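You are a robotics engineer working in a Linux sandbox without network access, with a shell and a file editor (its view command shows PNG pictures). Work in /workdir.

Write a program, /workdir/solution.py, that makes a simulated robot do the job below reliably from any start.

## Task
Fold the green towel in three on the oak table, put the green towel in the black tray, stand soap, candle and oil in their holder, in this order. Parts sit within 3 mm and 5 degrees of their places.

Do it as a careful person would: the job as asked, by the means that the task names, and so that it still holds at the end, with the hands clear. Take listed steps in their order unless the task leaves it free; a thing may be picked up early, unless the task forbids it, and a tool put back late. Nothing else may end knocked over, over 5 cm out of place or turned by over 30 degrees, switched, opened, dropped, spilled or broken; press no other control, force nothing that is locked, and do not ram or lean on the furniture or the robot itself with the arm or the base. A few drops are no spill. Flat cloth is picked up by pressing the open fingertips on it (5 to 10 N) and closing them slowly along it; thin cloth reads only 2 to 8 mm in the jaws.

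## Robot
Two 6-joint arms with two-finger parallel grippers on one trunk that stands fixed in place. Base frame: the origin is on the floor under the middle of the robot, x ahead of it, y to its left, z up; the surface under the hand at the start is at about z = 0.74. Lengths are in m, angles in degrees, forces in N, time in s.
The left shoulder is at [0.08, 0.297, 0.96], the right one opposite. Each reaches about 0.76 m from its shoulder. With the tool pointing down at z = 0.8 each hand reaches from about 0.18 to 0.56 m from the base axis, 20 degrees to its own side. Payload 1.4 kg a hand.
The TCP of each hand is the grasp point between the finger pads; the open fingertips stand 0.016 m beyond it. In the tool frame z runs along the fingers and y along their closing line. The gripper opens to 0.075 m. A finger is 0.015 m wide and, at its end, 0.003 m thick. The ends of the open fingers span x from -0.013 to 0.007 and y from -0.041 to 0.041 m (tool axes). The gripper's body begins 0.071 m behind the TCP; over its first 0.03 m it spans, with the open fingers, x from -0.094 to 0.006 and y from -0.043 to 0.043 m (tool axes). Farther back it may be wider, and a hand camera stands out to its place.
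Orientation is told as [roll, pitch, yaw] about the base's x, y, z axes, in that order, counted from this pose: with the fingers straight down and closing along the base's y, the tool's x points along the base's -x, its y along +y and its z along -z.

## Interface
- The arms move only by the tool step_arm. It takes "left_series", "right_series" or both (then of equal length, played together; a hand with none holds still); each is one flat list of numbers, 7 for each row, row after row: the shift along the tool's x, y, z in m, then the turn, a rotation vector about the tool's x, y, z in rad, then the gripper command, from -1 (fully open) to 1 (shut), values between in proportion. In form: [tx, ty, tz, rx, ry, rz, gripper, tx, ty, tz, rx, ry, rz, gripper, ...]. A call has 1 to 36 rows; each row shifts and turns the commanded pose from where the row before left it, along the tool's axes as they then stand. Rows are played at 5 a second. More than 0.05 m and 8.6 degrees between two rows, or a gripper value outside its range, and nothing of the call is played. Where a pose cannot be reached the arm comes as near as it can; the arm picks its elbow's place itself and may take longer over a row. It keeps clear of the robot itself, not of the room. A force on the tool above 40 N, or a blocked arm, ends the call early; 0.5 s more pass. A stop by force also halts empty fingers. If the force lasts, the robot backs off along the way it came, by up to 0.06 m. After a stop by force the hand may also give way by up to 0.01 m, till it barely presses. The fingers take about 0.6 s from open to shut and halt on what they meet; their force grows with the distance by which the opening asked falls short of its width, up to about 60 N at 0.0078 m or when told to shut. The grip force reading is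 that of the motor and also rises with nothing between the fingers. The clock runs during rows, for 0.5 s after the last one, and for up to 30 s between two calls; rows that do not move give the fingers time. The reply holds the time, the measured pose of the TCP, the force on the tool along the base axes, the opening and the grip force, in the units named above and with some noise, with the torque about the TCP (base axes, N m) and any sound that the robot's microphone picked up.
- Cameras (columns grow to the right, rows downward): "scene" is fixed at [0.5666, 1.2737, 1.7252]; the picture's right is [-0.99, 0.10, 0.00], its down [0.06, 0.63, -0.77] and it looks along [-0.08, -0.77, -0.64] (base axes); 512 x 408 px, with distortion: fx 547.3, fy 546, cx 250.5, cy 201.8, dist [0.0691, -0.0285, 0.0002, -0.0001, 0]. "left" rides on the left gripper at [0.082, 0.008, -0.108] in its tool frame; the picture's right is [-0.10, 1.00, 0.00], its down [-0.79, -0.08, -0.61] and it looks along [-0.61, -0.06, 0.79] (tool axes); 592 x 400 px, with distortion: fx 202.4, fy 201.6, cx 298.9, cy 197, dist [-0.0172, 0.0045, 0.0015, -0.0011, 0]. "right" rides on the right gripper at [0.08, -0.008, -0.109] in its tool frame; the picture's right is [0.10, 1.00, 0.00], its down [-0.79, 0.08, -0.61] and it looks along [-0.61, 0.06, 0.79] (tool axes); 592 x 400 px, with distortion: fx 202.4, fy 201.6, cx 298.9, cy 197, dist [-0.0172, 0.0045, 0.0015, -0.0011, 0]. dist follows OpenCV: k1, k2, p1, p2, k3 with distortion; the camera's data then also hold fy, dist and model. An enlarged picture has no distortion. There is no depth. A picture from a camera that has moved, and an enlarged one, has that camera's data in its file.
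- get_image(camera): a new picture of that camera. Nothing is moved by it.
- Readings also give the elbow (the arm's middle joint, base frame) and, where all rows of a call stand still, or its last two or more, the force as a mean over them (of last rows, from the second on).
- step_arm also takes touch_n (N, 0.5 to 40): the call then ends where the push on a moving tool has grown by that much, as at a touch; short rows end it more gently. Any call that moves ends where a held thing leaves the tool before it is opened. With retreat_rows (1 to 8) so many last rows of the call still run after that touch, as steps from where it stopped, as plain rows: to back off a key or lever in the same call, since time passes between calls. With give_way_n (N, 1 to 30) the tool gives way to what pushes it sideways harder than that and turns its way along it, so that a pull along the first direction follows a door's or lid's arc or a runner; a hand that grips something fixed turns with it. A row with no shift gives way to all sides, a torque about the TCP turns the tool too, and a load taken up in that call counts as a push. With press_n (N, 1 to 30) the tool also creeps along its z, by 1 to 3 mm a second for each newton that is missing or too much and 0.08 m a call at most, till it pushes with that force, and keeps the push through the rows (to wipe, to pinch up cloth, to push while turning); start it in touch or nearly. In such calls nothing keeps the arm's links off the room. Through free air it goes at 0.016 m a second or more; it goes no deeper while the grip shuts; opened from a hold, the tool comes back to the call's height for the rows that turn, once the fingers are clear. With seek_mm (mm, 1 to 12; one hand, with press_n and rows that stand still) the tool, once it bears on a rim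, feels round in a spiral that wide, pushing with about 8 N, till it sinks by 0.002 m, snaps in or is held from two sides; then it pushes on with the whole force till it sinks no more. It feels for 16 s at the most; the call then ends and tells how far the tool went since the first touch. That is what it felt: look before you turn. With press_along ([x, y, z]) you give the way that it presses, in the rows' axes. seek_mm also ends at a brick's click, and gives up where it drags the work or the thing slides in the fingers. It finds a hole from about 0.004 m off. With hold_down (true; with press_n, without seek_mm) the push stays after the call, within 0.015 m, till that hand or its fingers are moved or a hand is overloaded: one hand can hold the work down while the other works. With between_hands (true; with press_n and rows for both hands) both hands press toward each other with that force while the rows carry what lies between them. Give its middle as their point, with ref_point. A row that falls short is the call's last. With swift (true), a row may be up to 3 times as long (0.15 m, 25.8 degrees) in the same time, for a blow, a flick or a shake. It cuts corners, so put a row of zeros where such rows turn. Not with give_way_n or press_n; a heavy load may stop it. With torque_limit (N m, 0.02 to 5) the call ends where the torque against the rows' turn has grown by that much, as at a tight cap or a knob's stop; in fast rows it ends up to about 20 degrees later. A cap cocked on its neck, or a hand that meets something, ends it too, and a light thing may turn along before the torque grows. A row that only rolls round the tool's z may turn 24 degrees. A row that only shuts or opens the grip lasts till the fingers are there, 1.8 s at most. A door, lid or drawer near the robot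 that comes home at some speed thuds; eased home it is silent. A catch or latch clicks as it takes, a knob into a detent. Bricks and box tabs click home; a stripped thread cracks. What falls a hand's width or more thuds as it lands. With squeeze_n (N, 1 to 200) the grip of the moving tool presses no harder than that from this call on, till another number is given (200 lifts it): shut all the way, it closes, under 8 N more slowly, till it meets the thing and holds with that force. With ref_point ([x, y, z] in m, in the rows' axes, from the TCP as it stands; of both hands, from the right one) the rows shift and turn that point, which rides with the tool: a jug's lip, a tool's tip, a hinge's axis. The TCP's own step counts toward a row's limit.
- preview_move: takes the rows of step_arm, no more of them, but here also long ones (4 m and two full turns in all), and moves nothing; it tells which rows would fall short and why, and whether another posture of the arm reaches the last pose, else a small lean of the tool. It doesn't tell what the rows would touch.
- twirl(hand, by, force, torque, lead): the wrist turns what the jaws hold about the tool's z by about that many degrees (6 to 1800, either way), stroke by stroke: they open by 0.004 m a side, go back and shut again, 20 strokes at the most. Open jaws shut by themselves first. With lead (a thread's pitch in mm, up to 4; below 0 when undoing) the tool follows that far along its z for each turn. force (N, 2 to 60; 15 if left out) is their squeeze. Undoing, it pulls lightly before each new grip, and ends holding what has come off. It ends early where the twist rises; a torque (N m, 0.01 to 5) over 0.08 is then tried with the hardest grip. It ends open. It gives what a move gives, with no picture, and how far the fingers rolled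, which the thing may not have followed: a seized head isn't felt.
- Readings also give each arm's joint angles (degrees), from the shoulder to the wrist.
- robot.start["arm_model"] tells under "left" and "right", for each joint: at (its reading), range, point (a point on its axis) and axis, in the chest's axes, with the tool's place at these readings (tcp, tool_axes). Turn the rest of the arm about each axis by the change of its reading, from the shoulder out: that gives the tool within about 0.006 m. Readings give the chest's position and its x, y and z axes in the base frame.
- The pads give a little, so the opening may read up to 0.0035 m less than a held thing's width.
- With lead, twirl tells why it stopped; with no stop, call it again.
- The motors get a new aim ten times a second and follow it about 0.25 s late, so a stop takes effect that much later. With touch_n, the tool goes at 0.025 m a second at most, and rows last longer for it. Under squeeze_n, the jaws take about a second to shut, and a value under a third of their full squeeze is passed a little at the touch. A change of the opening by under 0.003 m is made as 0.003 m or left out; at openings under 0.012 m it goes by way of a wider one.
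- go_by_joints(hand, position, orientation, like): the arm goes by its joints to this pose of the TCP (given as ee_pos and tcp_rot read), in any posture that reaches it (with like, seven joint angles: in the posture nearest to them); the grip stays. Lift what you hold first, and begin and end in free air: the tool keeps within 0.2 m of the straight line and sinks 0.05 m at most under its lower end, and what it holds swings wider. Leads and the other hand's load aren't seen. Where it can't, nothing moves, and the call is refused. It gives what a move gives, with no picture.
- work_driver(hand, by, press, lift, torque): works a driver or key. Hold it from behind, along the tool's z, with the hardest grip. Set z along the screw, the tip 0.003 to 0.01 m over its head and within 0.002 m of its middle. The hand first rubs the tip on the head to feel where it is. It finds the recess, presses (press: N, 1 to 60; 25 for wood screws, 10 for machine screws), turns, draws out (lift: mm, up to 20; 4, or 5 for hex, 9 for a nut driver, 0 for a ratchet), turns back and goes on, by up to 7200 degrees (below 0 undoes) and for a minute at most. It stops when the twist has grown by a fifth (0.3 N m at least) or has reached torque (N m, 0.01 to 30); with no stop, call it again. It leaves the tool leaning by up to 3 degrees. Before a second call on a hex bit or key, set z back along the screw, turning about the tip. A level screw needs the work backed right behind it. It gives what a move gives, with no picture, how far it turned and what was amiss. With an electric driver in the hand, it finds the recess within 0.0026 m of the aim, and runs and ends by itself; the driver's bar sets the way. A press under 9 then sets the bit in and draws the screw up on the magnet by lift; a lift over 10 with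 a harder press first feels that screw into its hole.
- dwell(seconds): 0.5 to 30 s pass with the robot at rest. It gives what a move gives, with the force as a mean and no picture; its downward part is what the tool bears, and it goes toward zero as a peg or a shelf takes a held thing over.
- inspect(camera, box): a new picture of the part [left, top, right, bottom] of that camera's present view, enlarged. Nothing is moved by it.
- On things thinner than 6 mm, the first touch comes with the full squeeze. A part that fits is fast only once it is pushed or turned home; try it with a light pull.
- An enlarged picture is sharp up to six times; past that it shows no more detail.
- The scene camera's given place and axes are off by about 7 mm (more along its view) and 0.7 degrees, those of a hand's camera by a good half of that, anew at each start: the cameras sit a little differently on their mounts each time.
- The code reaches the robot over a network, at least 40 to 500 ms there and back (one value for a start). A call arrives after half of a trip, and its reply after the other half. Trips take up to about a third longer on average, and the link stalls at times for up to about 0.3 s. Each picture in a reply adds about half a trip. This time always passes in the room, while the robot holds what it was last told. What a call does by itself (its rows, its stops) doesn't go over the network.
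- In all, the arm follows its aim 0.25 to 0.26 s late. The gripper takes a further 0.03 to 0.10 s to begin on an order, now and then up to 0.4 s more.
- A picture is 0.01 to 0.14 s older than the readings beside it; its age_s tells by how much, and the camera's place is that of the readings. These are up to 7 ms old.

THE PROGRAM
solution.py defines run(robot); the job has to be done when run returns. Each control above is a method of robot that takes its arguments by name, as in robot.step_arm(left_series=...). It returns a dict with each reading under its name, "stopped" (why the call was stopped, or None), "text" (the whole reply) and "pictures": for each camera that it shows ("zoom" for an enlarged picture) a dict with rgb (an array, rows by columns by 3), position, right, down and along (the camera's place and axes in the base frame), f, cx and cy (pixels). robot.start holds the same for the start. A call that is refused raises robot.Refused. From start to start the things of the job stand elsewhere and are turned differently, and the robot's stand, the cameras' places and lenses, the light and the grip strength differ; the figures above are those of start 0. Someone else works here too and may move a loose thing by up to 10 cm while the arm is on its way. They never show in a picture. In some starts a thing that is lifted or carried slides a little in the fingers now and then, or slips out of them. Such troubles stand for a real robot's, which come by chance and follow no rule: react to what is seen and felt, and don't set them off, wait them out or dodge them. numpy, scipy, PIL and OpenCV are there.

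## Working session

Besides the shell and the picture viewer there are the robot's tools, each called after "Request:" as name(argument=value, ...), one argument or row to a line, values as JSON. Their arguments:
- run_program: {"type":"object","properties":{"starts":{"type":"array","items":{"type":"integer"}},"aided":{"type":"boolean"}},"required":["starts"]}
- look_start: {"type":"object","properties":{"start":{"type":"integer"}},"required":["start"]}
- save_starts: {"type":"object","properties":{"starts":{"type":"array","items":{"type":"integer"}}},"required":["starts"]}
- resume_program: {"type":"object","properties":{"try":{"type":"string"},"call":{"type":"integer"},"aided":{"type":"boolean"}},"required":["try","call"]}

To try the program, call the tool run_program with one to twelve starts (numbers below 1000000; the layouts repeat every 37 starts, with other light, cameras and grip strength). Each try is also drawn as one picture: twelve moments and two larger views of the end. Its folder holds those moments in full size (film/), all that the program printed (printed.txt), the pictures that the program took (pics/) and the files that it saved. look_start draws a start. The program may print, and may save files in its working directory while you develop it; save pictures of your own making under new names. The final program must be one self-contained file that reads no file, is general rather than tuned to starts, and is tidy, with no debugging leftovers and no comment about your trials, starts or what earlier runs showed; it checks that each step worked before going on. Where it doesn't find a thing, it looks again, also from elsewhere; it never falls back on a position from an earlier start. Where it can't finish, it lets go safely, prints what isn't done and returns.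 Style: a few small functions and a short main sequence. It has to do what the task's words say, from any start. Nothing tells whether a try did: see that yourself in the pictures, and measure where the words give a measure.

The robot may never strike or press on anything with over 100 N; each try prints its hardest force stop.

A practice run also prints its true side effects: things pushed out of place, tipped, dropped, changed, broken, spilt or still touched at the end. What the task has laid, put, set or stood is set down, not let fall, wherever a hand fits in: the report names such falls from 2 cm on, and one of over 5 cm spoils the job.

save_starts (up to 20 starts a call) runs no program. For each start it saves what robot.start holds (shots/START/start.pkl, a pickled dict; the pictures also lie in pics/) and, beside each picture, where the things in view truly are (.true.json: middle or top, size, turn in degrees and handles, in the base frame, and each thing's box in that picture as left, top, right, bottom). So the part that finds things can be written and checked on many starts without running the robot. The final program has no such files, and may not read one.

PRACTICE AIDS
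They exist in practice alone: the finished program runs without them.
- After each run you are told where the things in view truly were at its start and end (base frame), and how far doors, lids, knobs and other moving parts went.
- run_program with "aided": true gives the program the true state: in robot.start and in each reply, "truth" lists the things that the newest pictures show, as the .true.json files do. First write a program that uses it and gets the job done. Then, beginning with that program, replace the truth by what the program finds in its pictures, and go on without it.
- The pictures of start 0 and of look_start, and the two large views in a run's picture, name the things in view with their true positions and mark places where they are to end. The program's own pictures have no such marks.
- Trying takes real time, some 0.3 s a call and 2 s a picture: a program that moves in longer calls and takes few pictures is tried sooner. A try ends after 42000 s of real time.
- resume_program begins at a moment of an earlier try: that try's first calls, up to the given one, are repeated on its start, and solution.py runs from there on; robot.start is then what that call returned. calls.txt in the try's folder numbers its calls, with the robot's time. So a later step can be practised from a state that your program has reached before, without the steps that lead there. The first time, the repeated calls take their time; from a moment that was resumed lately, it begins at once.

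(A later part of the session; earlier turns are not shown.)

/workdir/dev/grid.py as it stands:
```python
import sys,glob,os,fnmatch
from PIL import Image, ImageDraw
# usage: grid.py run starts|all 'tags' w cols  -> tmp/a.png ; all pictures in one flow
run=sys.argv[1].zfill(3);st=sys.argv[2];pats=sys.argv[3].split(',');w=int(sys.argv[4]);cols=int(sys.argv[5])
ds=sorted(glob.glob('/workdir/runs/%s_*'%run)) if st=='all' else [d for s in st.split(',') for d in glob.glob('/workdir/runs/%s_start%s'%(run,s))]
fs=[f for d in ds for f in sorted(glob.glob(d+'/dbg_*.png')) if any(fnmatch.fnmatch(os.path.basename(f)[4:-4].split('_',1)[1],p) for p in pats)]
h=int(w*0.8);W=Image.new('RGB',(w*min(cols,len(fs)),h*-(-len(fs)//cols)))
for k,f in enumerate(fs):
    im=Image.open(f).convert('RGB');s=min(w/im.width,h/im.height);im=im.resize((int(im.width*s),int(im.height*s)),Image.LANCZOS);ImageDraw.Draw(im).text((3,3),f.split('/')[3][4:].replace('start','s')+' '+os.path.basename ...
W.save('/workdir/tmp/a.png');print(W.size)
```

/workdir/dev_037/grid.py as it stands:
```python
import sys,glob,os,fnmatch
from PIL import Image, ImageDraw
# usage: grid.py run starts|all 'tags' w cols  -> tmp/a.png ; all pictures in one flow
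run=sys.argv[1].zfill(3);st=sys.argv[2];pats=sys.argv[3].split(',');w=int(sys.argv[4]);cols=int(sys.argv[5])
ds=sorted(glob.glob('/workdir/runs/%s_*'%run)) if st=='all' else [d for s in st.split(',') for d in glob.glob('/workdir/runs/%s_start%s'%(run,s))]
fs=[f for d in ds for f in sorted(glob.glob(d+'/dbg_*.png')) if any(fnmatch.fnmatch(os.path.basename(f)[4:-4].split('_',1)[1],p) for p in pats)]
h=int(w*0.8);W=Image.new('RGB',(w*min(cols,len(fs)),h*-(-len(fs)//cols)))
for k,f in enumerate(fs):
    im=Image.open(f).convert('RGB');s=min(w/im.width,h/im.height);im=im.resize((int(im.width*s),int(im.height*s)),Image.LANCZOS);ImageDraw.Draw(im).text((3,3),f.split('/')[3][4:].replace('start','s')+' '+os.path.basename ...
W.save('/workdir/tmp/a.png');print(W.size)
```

```bash
cd /workdir && cat dev/p2_things.py
```

```text
# ---------------------------------------------------------------- rigid things

HOLDER_SIZE, PLATE = (0.128, 0.109), 0.015
ITEMS = ("soap", "candle", "oil")
SEATS = {"soap": (0.0, 0.0354), "candle": (-0.0282, -0.0208), "oil": (0.033, -0.0206)}
RIMS = [along_loop(rectangle((0.0655, 0.0235), PLATE + 0.011, SEATS["soap"]), 0.005)[0],
        ring(0.0257, PLATE + 0.011, SEATS["candle"]), ring(0.019, PLATE + 0.014, SEATS["oil"])]


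class Thing:
    """A rigid thing: the corners of its convex shape, and the pose of the middle of its foot."""

    def __init__(self, name, shape, size):
        self.name, self.shape, self.size = name, np.vstack(shape), size
        self.T = None

    @property
    def middle(self):
        return apply(self.T, self.size[2] / 2 * UP)

    @property
    def points(self):
        return apply(self.T, self.shape)

    @cached_property
    def own_skin(self):
        loop = self.shape[cv2.convexHull(self.shape[:, :2].astype(np.float32), returnPoints=False)[:, 0]] * [1, 1, 0]
        points = along_loop(loop, 0.008)[0]
        walls = [points + z * UP for z in np.arange(self.size[2], 0, -0.015)]
        return np.vstack(walls if self.name == "tray" else walls + [points / 2 + self.size[2] * UP])

    @property
    def skin(self):
        """Points all over its surface."""
        return apply(self.T, self.own_skin)

    def outline(self, view, T=None):
        """The corners of the shape that form its outline in a view."""
        pixels = view.pixels(apply(self.T if T is None else T, self.shape)).astype(np.float32)
        return self.shape[cv2.convexHull(pixels, returnPoints=False)[:, 0]]

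    def blot(self, view, T=None):
        """Centre and area of its outline in a view."""
        return hull_middle(view.pixels(apply(self.T if T is None else T, self.shape)))


def rounded(size, radius, z):
    corners = ring(radius, z, count=20) @ turn(np.pi / 20 * UP).T
    return corners + np.sign(corners) * [size[0] / 2 - radius, size[1] / 2 - radius, 0]


def box(size, edge):
    inner = np.array(size[:2]) - 2 * edge
    return [rectangle(inner, 0), rectangle(inner, size[2])] + [
        rectangle(inner + grown, z) for z in (edge, size[2] - edge) for grown in ((2 * edge, 0), (0, 2 * edge))]


def new_things():
    return {thing.name: thing for thing in (
        Thing("table", [rectangle(TABLE_SIZE)], TABLE_SIZE + (0.0,)),
        Thing("tray", [rounded(TRAY_SIZE, 0.012, z) for z in (0.002, 0.018)], TRAY_SIZE + (0.022,)),
        Thing("holder", [rectangle(HOLDER_SIZE, PLATE)], HOLDER_SIZE + (0.03,)),
        Thing("soap", box((0.0595, 0.0178, 0.06), 0.002), (0.06, 0.018, 0.06)),
        Thing("candle", [ring(0.0227, 0.001), ring(0.0227, 0.053), ring(0.021, 0.055)], (0.046, 0.046, 0.055)),
        Thing("oil", [ring(0.0165, 0), ring(0.0165, 0.058), ring(0.011, 0.084)], (0.033, 0.033, 0.084)))}


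def edge_matches(thing, view, reach):
    """Points on the part of a thing's outline that shows, and the picture's edge near each: pixel, normal, strength."""
    points, ways = along_loop(thing.outline(view), max(thing.size) / 25)
    pixels = view.pixels(apply(thing.T, points))
    ahead = view.pixels(apply(thing.T, points + 1e-3 * ways)) - pixels
    normals = np.column_stack([ahead[:, 1], -ahead[:, 0]]) / (np.linalg.norm(ahead, axis=1, keepdims=True) + 1e-9)
    span = np.clip(reach * view.scale(thing.middle), 2, 60)
    offsets = np.arange(-span - 1, span + 1.01, 0.5)
    lines = pixels[:, None] + offsets[:, None] * normals[:, None]
    values = np.where(view.shows(lines, 1), sample(view.contrast(thing.name), lines), np.nan)
    drop = np.nan_to_num(values[:, :-4] - values[:, 4:])
    best = np.argmax(drop * (1 - 0.5 * (offsets[2:-2] / span) ** 2), axis=1)
    peak = np.maximum(drop, 0) ** 2 * (np.abs(np.arange(drop.shape[1]) - best[:, None]) <= 3)
    found = pixels + normals * ((peak @ offsets[2:-2]) / (peak.sum(1) + 1e-12))[:, None]
    strength, shown = np.clip(drop[np.arange(len(best)), best] / 0.06, 0, 1), np.isfinite(values).all(1)
    return points[shown], found[shown], normals[shown], strength[shown]


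def refine(thing, view, reaches, leeway=(0.05, 0.05, 0, 0, 0, 0.5), frame=None):
    """Fit a thing's pose to a view's edges, within a leeway in some frame; returns how much of its outline matches."""
    frame = pose(thing.middle) if frame is None else frame
    scale, start, x = view.scale(thing.middle), inverse(frame) @ thing.T, np.zeros(6)
    for reach in reaches:
        points, found, normals, strength = edge_matches(thing, view, reach)

        def gaps(x):
            pixels = view.pixels(apply(frame @ motion(x * leeway) @ start, points))
            return ((pixels - found) * normals).sum(1) / max(reach * scale / 4, 0.5)

        x = optimize.least_squares(lambda x: np.r_[gaps(x) * strength, x], x, loss="cauchy", max_nfev=12).x
        thing.T = frame @ motion(x * leeway) @ start
    return float(((np.abs(gaps(x)) < 2) * strength).sum() / max(len(points), 15))


def best_rectangle(view, thing, filling, yaws, step, allowed=None):
    """Score and pose of the rectangle with the clearest edges, among those that a mask fills well."""
    image, best = view.contrast(thing.name), (-np.inf, None)
    a, b = (round(side / 2 / step) for side in thing.size[:2])
    for yaw in yaws:
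        grid = plan_grid(upright([0.5, -0.1, TABLE + thing.shape[:, 2].max()], yaw), 0.8 + a * step, step)
        pixels = view.pixels(grid)
        values = np.where(view.shows(pixels), sample(image, pixels), np.nan)
        score = cv2.blur(sample(filling, pixels), (2 * a + 1, 2 * b + 1))
        for axis, half, length in ((1, a, (1, 2 * b + 1)), (0, b, (2 * a + 1, 1))):
            rise = np.nan_to_num(np.roll(values, -1, axis) - np.roll(values, 1, axis))
            rise = cv2.blur(np.clip(rise / 0.12, -1, 1), length)
            score += (np.roll(rise, half, axis) - np.roll(rise, -half, axis)) / 4
        if allowed is not None:
            score[~allowed(grid)] = -np.inf
        cell = np.unravel_index(np.argmax(score), score.shape)
        best = max(best, (score[cell], upright(at(grid[cell], TABLE), yaw)), key=lambda entry: entry[0])
    return best


def brass_share(view, T):
    """How well the parts of the holder that differ from its stone agree with its rims in this pose."""
    walls = np.zeros(view.size[::-1], np.uint8)
    for rim, share in product(RIMS, np.linspace(0, 1, 8)):
        loop = view.pixels(apply(T, rim - share * (rim[0, 2] - PLATE) * UP))
        cv2.polylines(walls, [loop.round().astype(np.int32)], True, 1, max(1, round(0.002 * view.scale(T[:3, 3]))))
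    plate = view.cover(apply(T, rectangle(np.array(HOLDER_SIZE) - 0.01, PLATE))) & ~view.hidden
    if not walls[plate].any():
        return 0.0
    colour = view.hsv[1][plate]
    return float(np.nan_to_num(np.corrcoef(walls[plate], np.abs(colour - np.median(colour)))[0, 1]))


def overlap(a, b):
    return (a & b).sum() / max((a | b).sum(), 1)


def spot_item(item, view, table):
    """Set an item's pose from the best patch of its colour on the table; returns whether there is one."""
    mask = view.mask(item.name) & ~view.hidden
    for pixels in blobs(mask, 4):
        middle = view.on_plane(pixels.mean(0), TABLE + item.size[2] / 2)
        area = len(pixels) / view.scale(middle) ** 2
        if outside(table.T, TABLE_SIZE, middle) < 0 and (0.00003 if item.name == "oil" else 0.0005) < area < 0.008:
            item.T = max((upright(at(middle, TABLE), yaw) for yaw in rad(range(0, 180 if item.name == "soap" else 1, 10))),
                         key=lambda T: overlap(view.cover(apply(T, item.shape)), mask))
            return True
    return False


def resting_poses(item):
    """The poses in which an item may stand or lie about where it is."""
    middle, (_, thickness, height) = item.middle, item.size
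    standing = [upright(at(middle, TABLE), yaw) for yaw in rad(range(0, 180 if item.name == "soap" else 1, 30))]
    on_side = pose([0, height / 2, thickness / 2], turn([np.pi / 2, 0, 0]))
    return standing + [upright(at(middle, TABLE), yaw) @ on_side for yaw in rad(range(0, 360, 30))]


def spot_flat(thing, view, table):
    """Set the pose of the tray or the holder from its rectangle on the table; returns whether it shows."""
    colour, step = {"tray": ("black", 0.01), "holder": ("stone", 0.005)}[thing.name]
    score, T = best_rectangle(view, thing, view.mask(colour) * 0.6, rad(np.arange(-90, 90, 6)), step,
                              lambda grid: outside(table.T, TABLE_SIZE, grid) < -0.04)
    if score > 0.55:
        thing.T = T
    return score > 0.55


def sharpen(thing, view):
    """Fit a thing that is roughly known to a close view; returns the share of its outline that matches."""
    if thing.name == "tray":
        return refine(thing, view, (0.04, 0.02, 0.012))
    if thing.name in ITEMS:
        return refine(thing, view, (0.03, 0.015, 0.007, 0.003))
    start, tries = thing.T, []
    for quarter in range(4):
        thing.T = start @ upright(0, quarter * np.pi / 2)
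        tries.append((refine(thing, view, (0.015, 0.007, 0.004)), thing.T))
    share, thing.T = max(tries, key=lambda entry: 0.3 * entry[0] + brass_share(view, entry[1]))
    return share
```

```bash
cd /workdir && cat dev/p1_arm.py
```

```text
# ---------------------------------------------------------------- cameras and arms

TIP, WIDEST = 0.016, 0.075
CAMERA_PLACE = np.array([0.081, 0.0, -0.109])
BODY = np.array([0.165, 0.42, 1.05])
ELBOW_ROOM = 0.012
USUAL_SAG = rad([0.3, 0.25, 0.6, 0.3])


class Camera:
    """Takes pictures and gives them their calibrated pose."""

    def __init__(self, robot, name, leeway):
        self.robot, self.name = robot, name
        self.leeway, self.errors = leeway, np.zeros(len(leeway))
        self.first = pose_of_picture(robot.start["pictures"][name])
        self.gains = white_balance(robot.start["pictures"][name])

    def look(self):
        return self.view_of(self.robot.get_image(camera=self.name)["pictures"][self.name])

    def zoom(self, view, points):
        """An enlarged picture of the part of the present view that holds some points."""
        pixels = np.clip(view.pixels(points), 0, view.size - 1)
        half = (view.size - 1) / 2 * np.clip((np.ptp(pixels, axis=0) / view.size).max(), 1 / 6, 1)
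        middle = np.clip((pixels.min(0) + pixels.max(0)) / 2, half, view.size - 1 - half)
        reply = self.robot.inspect(camera=self.name, box=[int(v) for v in np.r_[middle - half, middle + half]])
        return self.view_of(reply["pictures"]["zoom"], view)

    def view_of(self, picture, whole=None):
        view = View(picture, self.gains)
        view.source, view.lens = self, (whole or view).stated
        view.T = self.camera_pose(view)
        return view


class SceneCamera(Camera):
    def __init__(self, robot):
        super().__init__(robot, "scene", np.r_[0.007, 0.007, 0.012, rad([0.7, 0.7, 0.7, 1.5])])

    def camera_pose(self, view):
        return upright(0, self.errors[6]) @ self.first @ motion(self.errors) @ inverse(self.first) @ view.stated


def gravity_loads(q):
    """How hard gravity turns the four joints that carry the hand, each on a scale of about one."""
    pitch = q[1] + q[2] + q[3] + FOREARM_KINK - np.pi
    hand = -0.8 * np.sin(pitch) - 0.1 * np.cos(pitch)
    fore = np.sin(q[1] + q[2]) + 0.35 * hand
    return np.array([np.sin(q[1]) + 0.6 * fore, fore, hand, -np.sin(q[4]) * np.cos(pitch)])


def hand_parts(width):
    """The two fingers and the body of the gripper, as corners of convex shapes in the tool frame."""
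    finger = np.array([[x, width / 2 + y, z] for z, xs, thick in (
        (TIP, (-0.011, 0.005), 0.003), (-0.04, (-0.025, 0.011), 0.017), (-0.064, (-0.03, 0.011), 0.021))
        for x in xs for y in (0, thick)])
    return finger, finger * [1, -1, 1], np.array(list(product((-0.094, 0.01), (-0.043, 0.043), (-0.067, -0.1))))


CAMERA_BODY = np.array(list(product((0.064, 0.1), (-0.024, 0.024), (-0.095, -0.13))))


@lru_cache(None)
def hand_faces(width):
    return [ConvexHull(part).equations for part in hand_parts(width) + (CAMERA_BODY,)]


def clearance(T, width, points):
    """How far a hand with this opening keeps from some points."""
    local = apply(inverse(T), points)
    return min((local @ faces[:, :3].T + faces[:, 3]).max(1).min(initial=1.0) for faces in hand_faces(round(width, 3)))


def lowest_point(T):
    return apply(T, np.vstack(hand_parts(WIDEST) + (CAMERA_BODY,)))[:, 2].min()


class Arm(Camera):
    """An arm with its hand camera. Its errors are those of the joints, their sag, the camera and the shoulder."""

    def __init__(self, robot, name):
        super().__init__(robot, name, np.r_[rad([1.0] * 3 + [2.0] * 3), rad([0.3] * 4), [0.005] * 3, rad([0.4] * 3),
                                            [0.002] * 3, rad([0.4, 0.9, 0.3])])
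        self.side = 1 if name == "left" else -1
        self.shoulder = np.array([0.06, 0.3 * self.side, 0.96])
        self.opening, self.other = WIDEST, None
        self.take(robot.start)
        self.mount = inverse(self.read) @ self.first

    def take(self, reply):
        axes = Rotation.from_euler("xyz", reply[self.name + "_tcp_rot"], degrees=True).as_matrix() @ DOWN
        self.read = pose(reply[self.name + "_ee_pos"], axes)
        self.width = reply[self.name + "_grip_width"]

    def slip(self, q):
        return self.errors[:6] + np.r_[0, (USUAL_SAG + self.errors[6:10]) * gravity_loads(q), 0]

    def stand(self):
        return pose(self.shoulder) @ motion(self.errors[16:]) @ pose(-self.shoulder)

    def to_true(self, read):
        q = joints_for(self.shoulder, read)[0]
        return self.stand() @ pose_for(self.shoulder, q + self.slip(q))

    def to_read(self, T):
        q = joints_for(self.shoulder, inverse(self.stand()) @ T)[0]
        return pose_for(self.shoulder, q - self.slip(q))

    @property
    def T(self):
        return self.to_true(self.read)

    @property
    def tip(self):
        return apply(self.T, TIP * UP)

    def hand_pose(self, view):
        return self.to_true(view.lens @ inverse(self.mount))

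    def camera_pose(self, view):
        on_mount = pose(CAMERA_PLACE) @ motion(self.errors[10:16]) @ pose(-CAMERA_PLACE) @ self.mount
        return self.hand_pose(view) @ on_mount @ inverse(view.lens) @ view.stated

    def view_of(self, picture, whole=None):
        view = super().view_of(picture, whole)
        view.hand = self.hand_pose(view)
        view.hidden = np.any([view.cover(apply(view.hand, part), view.f[0] / 60) for part in hand_parts(self.width)], 0)
        return view

    def slack(self, T):
        return joints_for(self.shoulder, T, self.errors[:6])[1]

    def within_range(self, read):
        """A pose as read, leant outward about the fingertips or else bent, as far as the joints' ranges ask."""
        tip, axis = pose(apply(read, TIP * UP)), heading(self.bearing(read[:3, 3]) - np.pi / 2)
        leant = (tip @ pose(0, turn(lean * axis)) @ inverse(tip) @ read for lean in rad(np.arange(0, 15, 0.5)))
        bent = pose_for(self.shoulder, np.clip(joints_for(self.shoulder, read)[0], *JOINT_RANGE))
        return next((T for T in leant if joints_for(self.shoulder, T)[1] >= 0), bent)

    def bearing(self, point):
        return azimuth(point - self.shoulder)

    def balls(self, T):
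        """Balls (x, y, z, radius) that enclose the arm in a pose."""
        q = joints_for(self.shoulder, T)[0]
        out = heading(q[0])
        elbow = self.shoulder + (0.02 + UPPER_ARM * np.sin(q[1])) * out + UPPER_ARM * np.cos(q[1]) * UP
        wrist = elbow + FOREARM * (np.sin(q[1] + q[2]) * out + np.cos(q[1] + q[2]) * UP)
        links = np.vstack([np.linspace(self.shoulder, elbow, 5), np.linspace(elbow, wrist, 6)[1:]])
        hand = apply(T, [WRIST, [-0.044, 0, -0.1], [-0.005, 0, -0.045], [0, 0, 0], [0.03, 0, -0.12], CAMERA_PLACE])
        motor = hand[0] + 0.06 * np.cross(unit(hand[0] - wrist), heading(q[0] + np.pi / 2))
        return np.column_stack([np.vstack([links, motor, hand]), [0.045] * 12 + [0.062, 0.042, 0.025, 0.025, 0.034]])

    def reaches(self, T, slack=8):
        """Whether a pose lies well within the joints' ranges and keeps the hand off the robot's body."""
        if self.slack(T) < slack:
            return False
        hand = self.balls(T)[10:]
        beyond = np.maximum(np.abs(hand[:, :3]) - BODY, 0)
        return bool(np.all(np.linalg.norm(beyond, axis=1) > hand[:, 3]))

    def allows(self, T, slack=8):
        """Whether it reaches a pose clear of the other arm, as that stands now."""
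        return self.reaches(T, slack) and gap_between({self: T, self.other: self.other.T}) > ELBOW_ROOM

    def eased(self, T):
        """A pose, or else the nearest one farther out or farther to the arm's own side that it allows."""
        out, aside = heading(self.bearing(T[:3, 3])), np.array([0.0, self.side, 0.0])
        steps = sorted(product(np.arange(0, 0.11, 0.02), repeat=2), key=sum)
        return next((U for U in (shifted(T, a * out + b * aside) for a, b in steps) if self.allows(U, 2)), T)

    def leaning(self, point, yaw=None, least=0, slack=8):
        """The pose with the fingertips at a point, leaning out or in no more than it must; None out of reach."""
        toward = self.bearing(point)
        for tilt in rad(np.r_[least:125:2, -2:-40:-2]):
            T = pose(point, tool(toward if yaw is None else yaw, tilt, toward)) @ pose(-TIP * UP)
            if self.slack(T) >= slack:
                return T
        return None

    def raised(self, T, height):
        """A pose lifted till the whole hand is above a height, leaning outward where the reach asks for it."""
        axis, least = heading(self.bearing(T[:3, 3]) - np.pi / 2), min(self.slack(T), 6)
        leant = [pose(T[:3, 3], turn(lean * axis) @ T[:3, :3]) for lean in rad(range(0, 60, 3))]
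        lifted = (shifted(U, max(height - lowest_point(U), 0) * UP) for U in leant)
        return next((U for U in lifted if self.slack(U) >= least - 0.01), shifted(T, max(height - lowest_point(T), 0) * UP))

    def parked(self):
        return self.leaning(self.shoulder + 0.25 * heading(self.side * rad(100)) + 0.05 * UP, least=16)

    def arc(self, T, start=None, count=12):
        """Poses on the way to a pose on which all joints turn evenly."""
        a, b = (joints_for(self.shoulder, end)[0] for end in (self.T if start is None else start, T))
        return [pose_for(self.shoulder, q) for q in np.linspace(a, b, count + 1)[1:]]


def gap_between(poses):
    """How far the two arms keep from each other in the given poses."""
    a, b = (arm.balls(T) for arm, T in poses.items())
    return float((np.linalg.norm(a[:, None, :3] - b[:, :3], axis=-1) - a[:, None, 3] - b[:, 3]).min())


# ---------------------------------------------------------------- motion

def play(rows, **options):
    """Play rows of (pose as read, opening) for one arm or both; returns why it stopped early, or None."""
    last = {arm: arm.read for arm in rows}
    for first in range(0, len(next(iter(rows.values()))), 36):
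        series = {arm: [] for arm in rows}
        for arm in rows:
            for T, arm.opening in rows[arm][first:first + 36]:
                series[arm] += [*apply(inverse(last[arm]), T[:3, 3]), *turn_between(last[arm], T),
                                np.clip(1 - 2 * arm.opening / WIDEST, -1, 1)]
                last[arm] = T
        try:
            reply = arm.robot.step_arm(**{a.name + "_series": [float(v) for v in series[a]] for a in rows}, **options)
        except arm.robot.Refused as refusal:
            raise Failed(f"a move was refused: {refusal}")
        for arm in rows:
            arm.take(reply)
        if reply["stopped"]:
            return reply["stopped"]
    return None


def rows_along(paths, step, rest):
    """Rows that take arms in step through lists of true poses, and then let them rest."""
    stations = {arm: [arm.read] + [arm.to_read(T) for T in path] for arm, path in paths.items()}
    lengths = np.max([[max(norm(b[:3, 3] - a[:3, 3]) / step, norm(turn_between(a, b)) / min(0.13, 5 * step), 1e-6)
                       for a, b in zip(poses, poses[1:])] for poses in stations.values()], axis=0)
    marks = np.r_[0, np.cumsum(lengths)]
    places = np.interp(np.linspace(0, marks[-1], int(marks[-1]) + 2)[1:], marks, np.arange(len(marks)))
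    rows, last = {arm: [] for arm in paths}, {arm: arm.read for arm in paths}
    for place in np.r_[places, [places[-1]] * rest]:
        i = min(int(place), len(lengths) - 1)
        now = {arm: arm.within_range(blend(poses[i], poses[i + 1], place - i)) for arm, poses in stations.items()}
        parts = 1 + int(max(max(norm((T - last[arm])[:3, 3]) / 0.049, norm(turn_between(T, last[arm])) / 0.148) for arm, T in now.items()))
        for arm, T in now.items():
            rows[arm] += [(blend(last[arm], T, (part + 1) / parts), arm.opening) for part in range(parts)]
        last = now
    return rows


def move(paths, step=0.04, rest=0):
    """Take one arm, or both in step, through lists of true poses, by rows no longer than step."""
    for _ in range(2):
        stopped = play(rows_along(paths, step, rest))
        if stopped:
            raise Failed("a move was stopped: " + stopped)
        paths = {arm: path[-1:] for arm, path in paths.items()}
        short = max(norm((arm.T - path[0])[:3, 3]) for arm, path in paths.items())
        if not 0.03 < short < 0.09:
            break
        log('OFF', round(short, 3)) #D
    if short > 0.03:
        raise Failed("a hand did not get where it was sent")


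def settle(arm, T, within=0.001):
    """Go straight to a nearby pose, and make up for what the soft joints fall short by."""
    for _ in range(4):
        move({arm: [T]}, step=0.02, rest=1)
        if norm(arm.T[:3, 3] - T[:3, 3]) < within:
            return


def set_jaws(arms, opening, rows=4, **options):
    return play({arm: [(arm.read, value) for value in np.linspace(min(arm.width, WIDEST), opening, rows + 1)[1:]]
                 for arm in arms}, **options)


def press(arms, force, openings):
    """Let hands sink straight down till they bear on something with a force, while the jaws take some openings."""
    rows = {arm: [(arm.read @ pose([0.0006 * (i % 2 == 0), 0, 0]), value) for i, value in enumerate(openings)] for arm in arms}
    return play(rows, press_n=force, press_along=[float(v) for v in -unit(sum(arm.T[2, :3] for arm in arms))])
```

```bash
cd /workdir && for s in 1 5 6 9 11 14 18 20 21 22; do echo "== $s"; grep -E "^(PLAN|SEATED|holder|tap)" runs/038_start$s/log.txt | sed 's/np.float64//g; s/array//g' | tr -s ' ' | awk '/^PLAN/{printf "\n"} {printf "%s | ", $0}' | cut -c1-330; echo; done
```

```text
== 1

PLAN soap left tilt 45 0.018 3.24 | holder 0.73 [1.3 0.3] true [ 1.1 -0.7 0. -0.5] | tap [ 0.4 0.1 18.6] [ 0.5 0.9 -1.2] | SEATED 1.0 7.3 ('soap', ([-0.4, 0.1]), (0.016), (0.0)) | 
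PLAN candle left tilt 20 0.046 2.06 | holder 1.0 [1.2 0.6] true [ 1.1 -0.5 0. -0.2] | tap [ 0.4 -0.3 18.6] [-0.1 0. -0.2] | SEATED 0.78 2.5 ('candle', ([-0.6, 0.9]), (0.0155), (83.0)) | 
PLAN oil left tilt 15 0.033 1.36 | holder 1.0 [0.3 0.9] true [ 1.4 0.4 0. -0.2] | tap [-0.3 0.3 18.6] [-0.9 -0.3 -0.2] | SEATED 0.73 0.9 ('oil', ([-1.1, 0.8]), (0.016), (69.0)) | 

== 5

PLAN soap right tilt 45 0.018 3.21 | holder 0.7 [1.7 0.1] true [ 2.8 2.5 0. -0.2] | tap [ 0.9 0.2 21.9] [5.8 2.1 9.6] | tap [-4.8 -1.6 20.3] [-1.6 -0.3 0.1] | SEATED 0.91 2.0 ('soap', ([ 1.3, -0.3]), (0.016), (-1.0)) | 
PLAN candle right tilt 35 0.046 3.78 | holder 0.94 [-1.1 0.6] true [1.7 3.1 0. 0.4] | tap [ 0. 0.2 18.6] [0.3 1.2 9. ] | tap [ 0.7 -0.5 20.9] [ 0.6 -0.1 -0. ] | SEATED 0.62 4.6 ('candle', ([1.6, 0.9]), (0.0155), (-12.0)) | 
PLAN candle right tilt 45 0.046 5.16 | 
PLAN oil right tilt 45 0.033 4.03 | holder 0.78 [ 2.6 -1.6] true [ 4.2 1.6 0. -0.3] | tap [ 0.7 -0.5 19.7] [ 1.1 -0.2 12.3] | tap [ 0.1 0.3 20.2] [ 0.3 0.8 13.2] | tap [ 2.6 -0.5 19.5] [ 3.1 -0.2 13.2] | tap [-0. 1.4 17.1] [ 0.1 1.5 11.8] | tap [-1. 1.8 19.5] [-0.2 1.6 11.6] | tap [-2.7 0.4 19.6] [-0.9 1.6 0.1] | SEATED 0.57 5.7

== 6

PLAN soap left tilt 0 0.018 0.86 | holder 0.98 [1.1 0.7] true [2.1 0.2 0. 0.9] | tap [-1.4 0.5 18.4] [-0.4 0.5 -0.1] | SEATED 1.0 1.5 ('soap', ([-0.7, -0.9]), (0.016), (0.0)) | 
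PLAN candle left tilt 10 0.046 1.74 | 
PLAN candle left tilt 10 0.046 1.73 | holder 1.0 [-0.1 1.1] true [2. 1.3 0. 0.7] | tap [-0.5 -0.1 18.6] [-0.2 -0.3 0.4] | SEATED 0.62 0.8 ('candle', ([-0.7, -0.2]), (0.0155), (64.0)) | 
PLAN oil left tilt 15 0.033 1.4 | holder 1.0 [ 0.6 -1.4] true [ 2.6 -0.1 0. 1. ] | tap [-0.5 0.3 19.1] [-0.6 0.3 0.4] | SEATED 0.68 1.8 ('oil', ([-1.2, 0.4]), (0.016), (-82.0)) | 

== 9

PLAN candle left tilt 50 0.046 4.87 | holder 0.79 [1.2 0.6] true [1. 3. 0. 0.7] | tap [ 1. -0.4 21.3] [1.9 0.3 9. ] | tap [-1.7 -0.5 18.2] [ 1.4 -0.7 -0.8] | SEATED 0.62 7.2 ('candle', ([0.4, 1.1]), (0.0155), (-45.0)) | 
PLAN candle left tilt 55 0.046 6.48 | 

== 11

PLAN soap left tilt 20 0.06 2.28 | holder 1.0 [8.1 0.5] true [6.1 3.4 0. 0.7] | tap [-0.2 0.4 19.1] [ 0.1 0.4 10.2] | tap [-0.2 -0.2 19.2] [ 1.2 -0.4 9.7] | tap [ 1. -0.1 19.4] [1.7 0.2 9.4] | tap [-0.7 1. 17.9] [0.9 1. 8.8] | tap [-2.4 1.5 19.5] [-0.3 1.3 8. ] | tap [-4.6 0.5 18.7] [-3.5 0.2 8.3] | tap [-2.1 -1.3 19.6] [-2. -0.

== 14

PLAN soap left tilt 0 0.018 1.02 | holder 0.97 [ 0.9 -0.9] true [ 1.7 0.3 0. -0.1] | tap [ 0.9 -0.3 20. ] [ 0.9 -0.2 10.7] | tap [ 0.8 -1.2 20. ] [-0.1 -0.7 0.5] | SEATED 1.0 1.4 ('soap', ([ 0.4, -1.4]), (0.016), (0.0)) | 
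PLAN candle left tilt 30 0.046 3.08 | holder 0.99 [-0.9 -0.1] true [ 0.9 0.2 0. -0.3] | tap [-0.3 -0.1 18.6] [-0.1 -0.8 0.4] | SEATED 0.84 3.8 ('candle', ([-0.4, 0.3]), (0.0155), (-18.0)) | 
PLAN oil left tilt 0 0.033 1.08 | holder 1.0 [0.8 0.8] true [ 1.7 1.1 0. -0. ] | tap [ 0.7 -0.6 21. ] [ 0.2 -0.6 0.3] | SEATED 0.84 1.1 ('oil', ([ 0.4, -0.8]), (0.016), (-9.0)) | 

== 18

PLAN soap left tilt 45 0.018 3.05 | holder 0.85 [-0.9 0.5] true [-0.5 3.7 0. -0.4] | tap [-0.5 -0.3 18.8] [ 1.9 -1. -1.2] | SEATED 1.0 7.2 ('soap', ([-0.7, -0.6]), (0.016), (0.0)) | 
PLAN soap left tilt 45 0.018 3.65 | 
PLAN soap left tilt 45 0.018 3.67 | 
PLAN soap left tilt 45 0.018 3.65 | 
PLAN candle right tilt 45 0.046 4.62 | holder 0.84 [-0.2 0.3] true [ 0.4 3.2 0. -0.2] | tap [ 0.4 -0.4 19. ] [-0. -0.5 8. ] | tap [ 0.6 -0.2 19.2] [ 0.2 -0.1 8.4] | tap [ 1.9 -0.2 17.8] [ 2.1 -0.2 9.5] | tap [ 0.7 2. 19.1] [-0.3 1.6 8.2] | tap [ 0.1 2.7 20. ] [-0.4 2.3 8.8] | tap [-1.4 0.2 19.4] [-1.4 0.4 5.2] | SEATED 0.75 1.8 
PLAN oil right tilt 45 0.033 4.21 | holder 0.77 [ 0.1 -0. ] true [-0.4 3.1 0. 0.3] | tap [-0. 0.3 18.8] [ 0.1 -0.1 9.4] | tap [ 0.1 -0.2 19.1] [ 0.2 -0.1 -0.9] | SEATED 0.74 1.3 ('oil', ([ 0.2, -0.3]), (0.016), (41.0)) | 

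== 20

PLAN soap left tilt 20 0.06 2.67 | holder 1.0 [0.4 3.4] true [-0.5 3.2 0. -0.5] | tap [ 0.1 -0. 18.8] [-0.6 0.6 8.5] | tap [-0.3 -0.1 17.5] [ 0.2 -0. 8.3] | tap [ 0.7 0.1 17.8] [ 1.1 0.5 -1.4] | SEATED 0.77 1.1 ('soap', ([1. , 1.3]), (0.016), (0.0)) | 
PLAN candle left tilt 35 0.046 3.73 | holder 0.96 [-0. -1.6] true [-0.5 1.6 0. -0.5] | tap [-0.6 0. 17.6] [-0.2 0.8 -1.2] | SEATED 0.95 1.1 ('candle', ([-0.2, -0.1]), (0.0155), (-7.0)) | 
PLAN oil left tilt 25 0.033 2.69 | holder 1.0 [0.3 1.4] true [-0.1 3.1 0. -0.4] | tap [-0.1 0.1 18.4] [-1.1 0.4 -0.7] | SEATED 0.67 0.7 ('oil', ([-0. , -0.3]), (0.016), (-40.0)) | 

== 21

PLAN soap left tilt 35 0.018 2.5 | holder 0.84 [-2.4 0.7] true [-1.7 -0.7 0. -1.3] | tap [ 0.1 0.3 19.2] [ 1. 1.3 -3.2] | SEATED 1.0 4.8 ('soap', ([-0.1, -0.3]), (0.016), (-1.0)) | 
PLAN candle left tilt 45 0.046 3.8 | holder 0.83 [-3.8 0.4] true [-3.1 -1. 0. -0.6] | tap [ 0.6 -0.2 18.7] [ 1.5 0.7 -4.5] | SEATED 0.74 2.5 ('candle', ([-0.1, 0.3]), (0.0155), (-30.0)) | 
PLAN oil left tilt 30 0.033 2.72 | holder 0.9 [1.2 1.2] true [-1.9 0.2 0. -0.6] | tap [ 0.2 0.3 19.1] [ 0.2 0.8 -2.9] | SEATED 0.61 5.4 ('oil', ([ 1. , -0.5]), (0.016), (-45.0)) | 
PLAN oil left tilt 45 0.033 4.68 | 
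PLAN oil left tilt 45 0.033 4.69 | 

== 22

PLAN soap left tilt 30 0.06 2.98 | holder 0.71 [-2.5 2.1] true [-2.6 2.8 0. -0.1] | tap [ 1.4 -0.5 20.5] [ 1.1 -0.3 -1.7] | SEATED 0.76 1.2 ('soap', ([-0.9, 0.1]), (0.016), (-1.0)) | 
PLAN candle left tilt 10 0.046 1.83 | holder 0.98 [ 1.6 -1.8] true [-1. 1. 0. 0.2] | tap [ 0.4 -0.2 18.6] [ 0. 0.4 -0.3] | SEATED 0.73 2.3 ('candle', ([0.4, 0.8]), (0.0155), (-79.0)) | 
PLAN oil left tilt 20 0.033 2.3 | holder 1.0 [-0.2 -1.3] true [-1.3 -0.3 0. 0. ] | tap [-0.2 0.5 18.9] [0.4 1.5 9.3] | tap [-1.3 -1.1 18.3] [-1.1 0.4 -1.2] | SEATED 0.75 0.8 ('oil', ([1.1, 0.7]), (0.016), (-66.0)) | 
```

```bash
cd /workdir && python dev/grid.py 38 1,5,11,18,21 'placed' 300 5
```

```text
(1500, 720)
```

View /workdir/tmp/a.png

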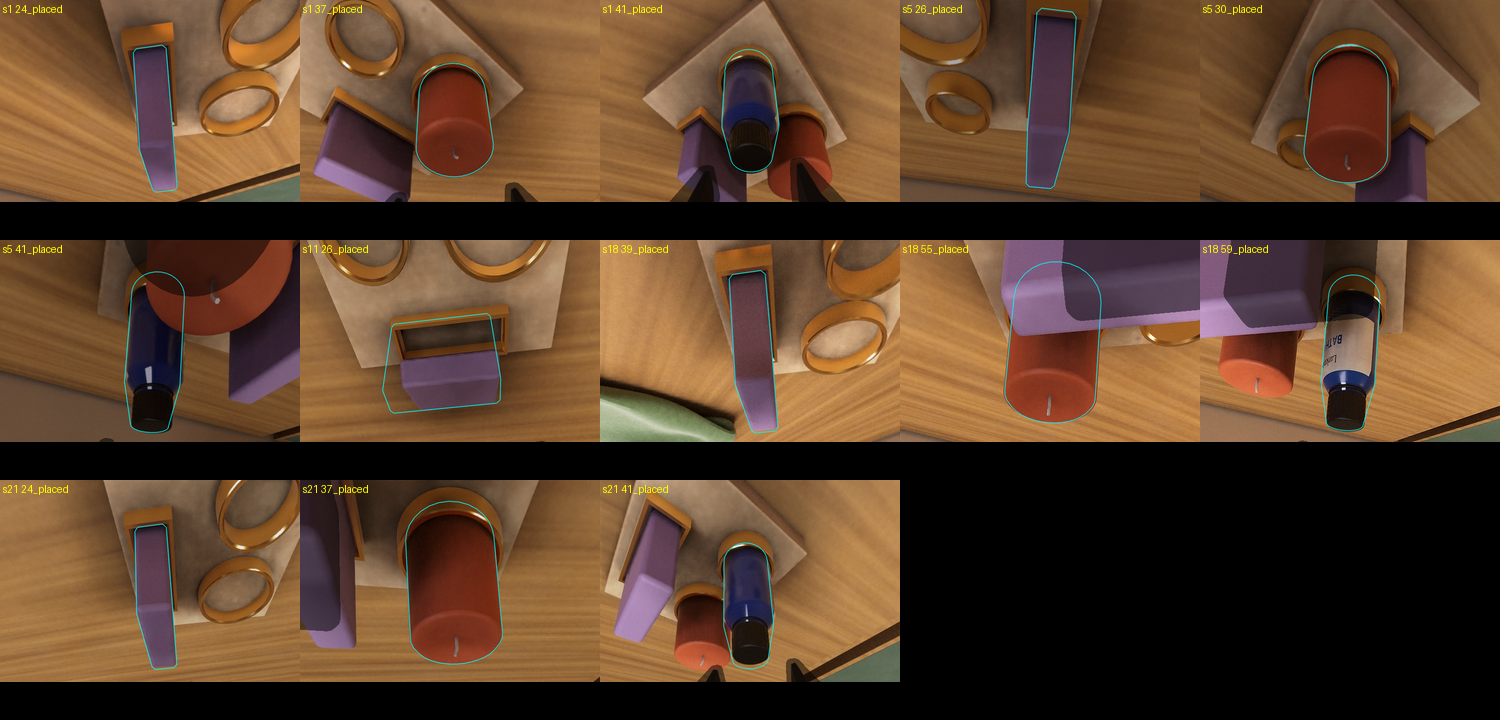

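```bash
cd /workdir && grep -E "^(PLAN|ASIDE|SEATED|holder|tap|pick|load)" runs/038_start11/log.txt | sed 's/np.float64//g; s/array//g' | tr -s ' '; sed -n '/^PLAN soap/,/^holder/p' runs/038_start11/log.txt | cut -c1-150; python dev/grid.py 38 11 'pick,held,seat' 370 4
```

```text
ASIDE soap left [0.298 0.161] [0.4 0.32] tilt 0
pick 1.0 [-2.2 0.7]
load 0.52 sunk 2.3 true [-10. 1.3 21. 0.9]
ASIDE oil left [0.38 0.065] [0.32 0.24] tilt 0
pick 0.7 [-2.7 3.4]
load 0.6 sunk 1.1 true [-4.3 0.7 0.3 0. ]
PLAN soap left tilt 20 0.06 2.28
pick 1.0 [-1.2 0.2]
load 1.0 sunk 2.2 true [6.1 4.2 1.2 1. ]
holder 1.0 [8.1 0.5] true [6.1 3.4 0. 0.7]
tap [-0.2 0.4 19.1] [ 0.1 0.4 10.2]
tap [-0.2 -0.2 19.2] [ 1.2 -0.4 9.7]
tap [ 1. -0.1 19.4] [1.7 0.2 9.4]
tap [-0.7 1. 17.9] [0.9 1. 8.8]
tap [-2.4 1.5 19.5] [-0.3 1.3 8. ]
tap [-4.6 0.5 18.7] [-3.5 0.2 8.3]
tap [-2.1 -1.3 19.6] [-2. -0.8 8.3]
tap [ 1. -2.2 18.8] [ 1.9 -2.2 10. ]
tap [ 2.7 -0.2 19.5] [2.9 0.3 7.7]
tap [ 4.6 1.8 20.9] [6.4 1.9 6.2]
SEATED 0.27 6.2 ('soap', ([ 2. , 32.6]), (-0.006), (0.0))
PLAN soap left tilt 20 0.06 2.28
  #234 t=486/1565 L28 [0.432 0.306 0.86 ] w74.7 F[1 1 2]    
pick 1.0 [-1.2  0.2]
  #237 t=488/1569 L4 [0.429 0.306 0.791] w74.7 F[-2 -1  2]    
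  #238 t=490/1570 L2 [0.43  0.306 0.786] w74.7 F[-3  1  1]    
  #239 t=492/1572 L3 [0.431 0.306 0.786] w59.7 F[-1  0  1] {'squeeze_n': 20}   
  #240 t=497/1580 L16 [0.599 0.3   0.842] w59.7 F[ 1  1 -1]    
load 1.0 sunk 2.2 true [6.1 4.2 1.2 1. ]
holder 1.0 [8.1 0.5] true [6.1 3.4 0.  0.7]
(1480, 592)
```

View /workdir/tmp/a.png

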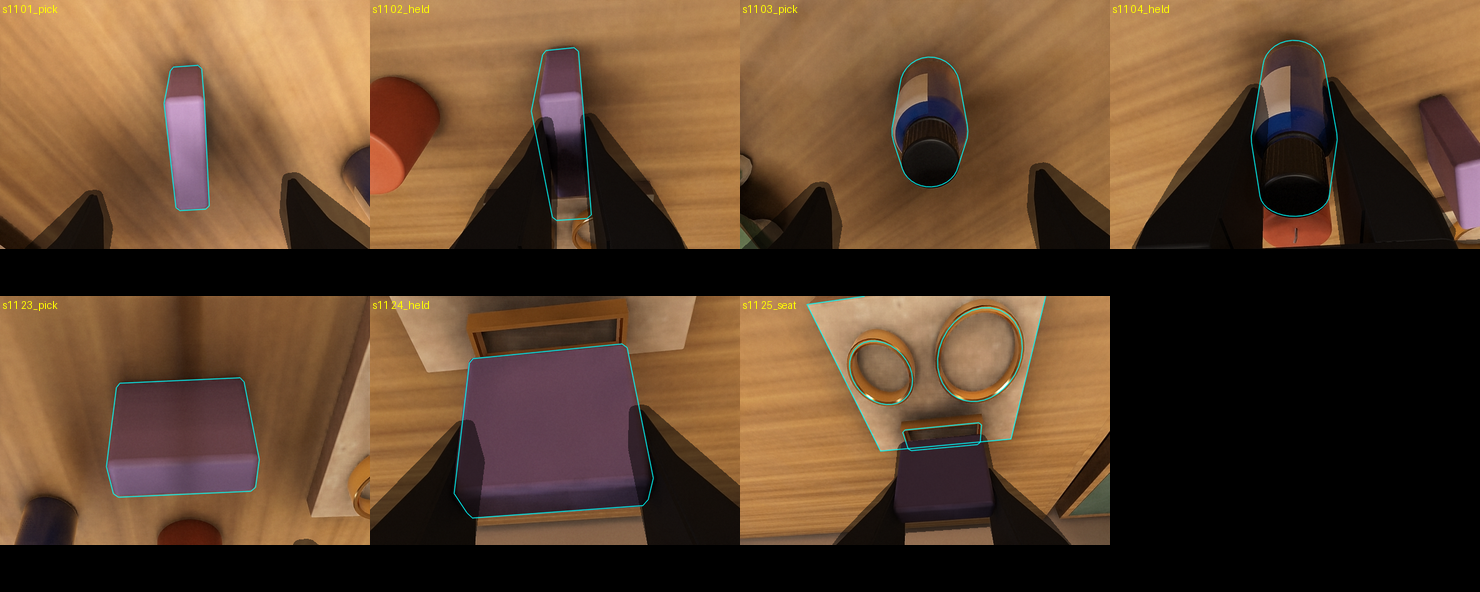

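```bash
cd /workdir && cat dev/p3_calib.py; sed -n '/^LANE/,$p' runs/038_start2/log.txt | head -12 | cut -c1-420
```

```text
# ---------------------------------------------------------------- calibration

FINGERTIPS = np.array([[0.004, -0.0397, TIP], [0.004, 0.0397, TIP]])


def colour_blot(thing, view):
    """Middle of the patch of a thing's colour near where it is expected, if that shows whole; else None."""
    expected, area = thing.blot(view)
    spoilt = ndimage.binary_dilation(view.hidden, border_value=1)
    for pixels in blobs(view.mask(thing.name), max(0.5 * area, 25)):
        middle, size = hull_middle(pixels)
        if norm(middle - expected) < 0.05 * view.scale(thing.middle) + 0.12 * view.f[0] and 0.6 < size / area < 1.4:
            return None if spoilt[tuple(pixels.astype(int).T[::-1])].any() else middle
    return None


def adjust(views, things, errors_in, trust=1.0):
    """Fit the calibration of the views' cameras and the things' places so that errors_in(view) gets small."""
    sources = list(dict.fromkeys(view.source for view in views))
    places = [thing.T for thing in things]
    leeway = np.concatenate([source.leeway for source in sources] + [[0.03, 0.03, 0.2]] * len(things))

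    def errors(x, chosen=views):
        values = x * leeway
        for source in sources:
            source.errors, values = np.split(values, [len(source.leeway)])
        for thing, T, (dx, dy, yaw) in zip(things, places, values.reshape(-1, 3)):
            thing.T = T @ upright([dx, dy, 0], yaw)
        for view in chosen:
            view.T = view.source.camera_pose(view)
        return np.concatenate([errors_in(view) for view in chosen])

    x = np.concatenate([source.errors / source.leeway for source in sources] + [np.zeros(3 * len(things))])
    for softness in (8, 3, 1, 1):
        now = errors(x)
        slopes = np.column_stack([(errors(x + 0.01 * step) - now) / 0.01 for step in np.eye(len(x))])
        change = np.zeros(len(x))
        for _ in range(6):
            weighed = trust * slopes.T / (1 + ((now + slopes @ change) / softness) ** 2)
            change = np.linalg.solve(weighed @ slopes + np.eye(len(x)), -weighed @ now - x)
        x += change
    return errors(x)


def fingertip_pixels(views):
    """Where the two open fingertips show in a hand's camera: the ends of what stays dark in all its views."""
    found = []
    for expected in views[0].pixels(apply(views[0].hand, FINGERTIPS)):
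        window = expected + np.stack(np.meshgrid(*[np.arange(-16, 16.1, 0.25)] * 2), -1)
        light = np.percentile([sample(view.rgb[..., 0], window) for view in views], 80, axis=0)
        finger = blobs(light <= np.percentile(light, [5, 70]).mean(), 1)[0]
        found.append(expected - 16 + finger[finger[:, 1] < finger[:, 1].min() + 6].mean(0) / 4)
    return np.array(found)


def calibrate(views, things):
    """Calibrate arms and cameras from views of resting things: by patches of colour first, then by edges."""
    marks = [things[name] for name in ("soap", "candle")]
    blots = {view: [(thing, colour_blot(thing, view)) for thing in marks] for view in views}
    tours = {view.source: [v for v in views if v.source is view.source] for view in views if isinstance(view.source, Arm)}
    tips = {tour[0]: fingertip_pixels(tour) for tour in tours.values()}

    def tip_errors(view):
        return (view.pixels(apply(view.source.hand_pose(view), FINGERTIPS)) - tips[view]).ravel() if view in tips else []

    def blot_errors(view):
        return np.r_[tip_errors(view), np.ravel([(thing.blot(view)[0] - middle) / (0.003 * view.f[0])
                                                 for thing, middle in blots[view] if middle is not None])]

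    def edge_errors(view):
        return np.concatenate([np.tile(tip_errors(view), 10)] + [
            ((view.pixels(apply(thing.T, points)) - found) * normals).sum(1)[strength > 0.9]
            / (0.002 * view.f[0] + 0.1 * reach * view.scale(thing.middle))
            for thing, points, found, normals, strength in matches[view]])

    adjust(views, marks, blot_errors)
    marks += [things[name] for name in ("tray", "holder")]
    for reach in (0.03, 0.012, 0.005):
        matches = {view: [(thing, *edge_matches(thing, view, reach)) for thing in marks] for view in views}
        errors = adjust(views, marks, edge_errors, trust=0.1)
    return float(np.median(np.abs(errors)))


def in_clear_view(arm, T, points):
    """Which points the hand's camera would see beyond the fingers in a tool pose."""
    local = apply(inverse(T @ arm.mount), points)
    x, y = (local[:, :2] / np.maximum(local[:, 2:], 1e-3)).T
    return (np.abs(x) < 1.25) & (y > -0.85) & (y < -0.2 + 0.45 * np.maximum(np.abs(x) - 0.3, 0))


def looking_at(point, place, yaw):
    """The tool pose at a place from which the hand's camera has a point in its clear view."""
    axes = tool(yaw)
    for _ in range(3):
        now, wanted = axes @ unit([-0.2, 0, 1]), unit(point - place - axes @ CAMERA_PLACE)
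        axes = turn(np.cross(now, wanted)) @ axes
    return pose(place, axes)


def roomy(arm, T, table):
    """Whether a hand that looks about in this pose keeps well away from all things, the robot and the wall."""
    hand = arm.balls(T)[10:]
    return (arm.reaches(T) and (hand[:, 2] - hand[:, 3]).min() > 0.87 and arm.side * T[1, 3] > -0.15
            and apply(inverse(table.T), hand[:, :3])[:, 0].max() < 0.26)


def tour_poses(arm, things, count=10):
    """Widely differing poses over the table from which the hand's camera sees many of the marks."""
    random, choices = np.random.default_rng(0), []
    marks = np.array([things[name].middle for name in ("soap", "candle", "holder", "tray")])
    for _ in range(2500):
        place = random.uniform([0.22, -0.15, 0.91], [0.62, 0.5, 1.12]) * [1, arm.side, 1]
        T = looking_at(random.dirichlet([0.7] * 4) @ marks, place, arm.bearing(place) + random.uniform(-1.9, 1.9))
        seen = in_clear_view(arm, T, marks)
        if T[2, 2] < -0.4 and seen[:2].any() and roomy(arm, T, things["table"]):
            choices.append((min(seen.sum(), 3), joints_for(arm.shoulder, T)[0]))
    if len(choices) < count:
        raise Failed(f"the {arm.name} hand's camera cannot see enough of the things")
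    choices = [q for _, q in sorted(choices, key=lambda entry: -entry[0])[:max(100, len(choices) // 2)]]
    scaled = np.array(choices) * [1.5, 1, 1, 1, 1.5, 0.7]
    chosen, order = [0], [joints_for(arm.shoulder, arm.T)[0]]
    while len(chosen) < count:
        chosen.append(int(np.linalg.norm(scaled[:, None] - scaled[chosen], axis=-1).min(1).argmax()))
    while chosen:
        order.append(choices[chosen.pop(int(np.argmin([np.abs(choices[i] - order[-1]).max() for i in chosen])))])
    return [pose_for(arm.shoulder, q) for q in order[1:]]
LANE [ 0.33 -0.05] 0
ASIDE oil left [0.317 0.056] [0.36 0.24] tilt 0
  #61 t=129/309 R15 [ 0.015 -0.525  1.026] w75.0 F[ 0 -4  2]    
  #62 t=134/318 L23 [0.309 0.049 0.858] w75.0 F[-1  1  1]    
pick 0.72 [0.1 3.6]
  #65 t=137/324 L4 [0.308 0.047 0.793] w58.0 F[-1  0  2]    
  #66 t=138/327 L2 [0.308 0.048 0.787] w58.0 F[0 0 0]    
  #67 t=142/332 L3 [0.309 0.048 0.786] w32.0 F[0 0 0] {'squeeze_n': 20}   
  #68 t=145/340 L11 [0.357 0.23  0.804] w32.3 F[ 3 -1 -2]    
load 0.29 sunk 7.8 true [-1.3  2.1 18.8  0. ]
  #71 t=147/348 L3 [0.356 0.227 0.798] w31.8 F[ 1 -2 18]    
  #72 t=150/355 L10 [0.357 0.226 0.799] w31.8 F[-1 -1  4] {'press_n': 3, 'press_along': [-0.00953334075178885, 0.01717356909089859, 0.9998070733590508]}   
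```

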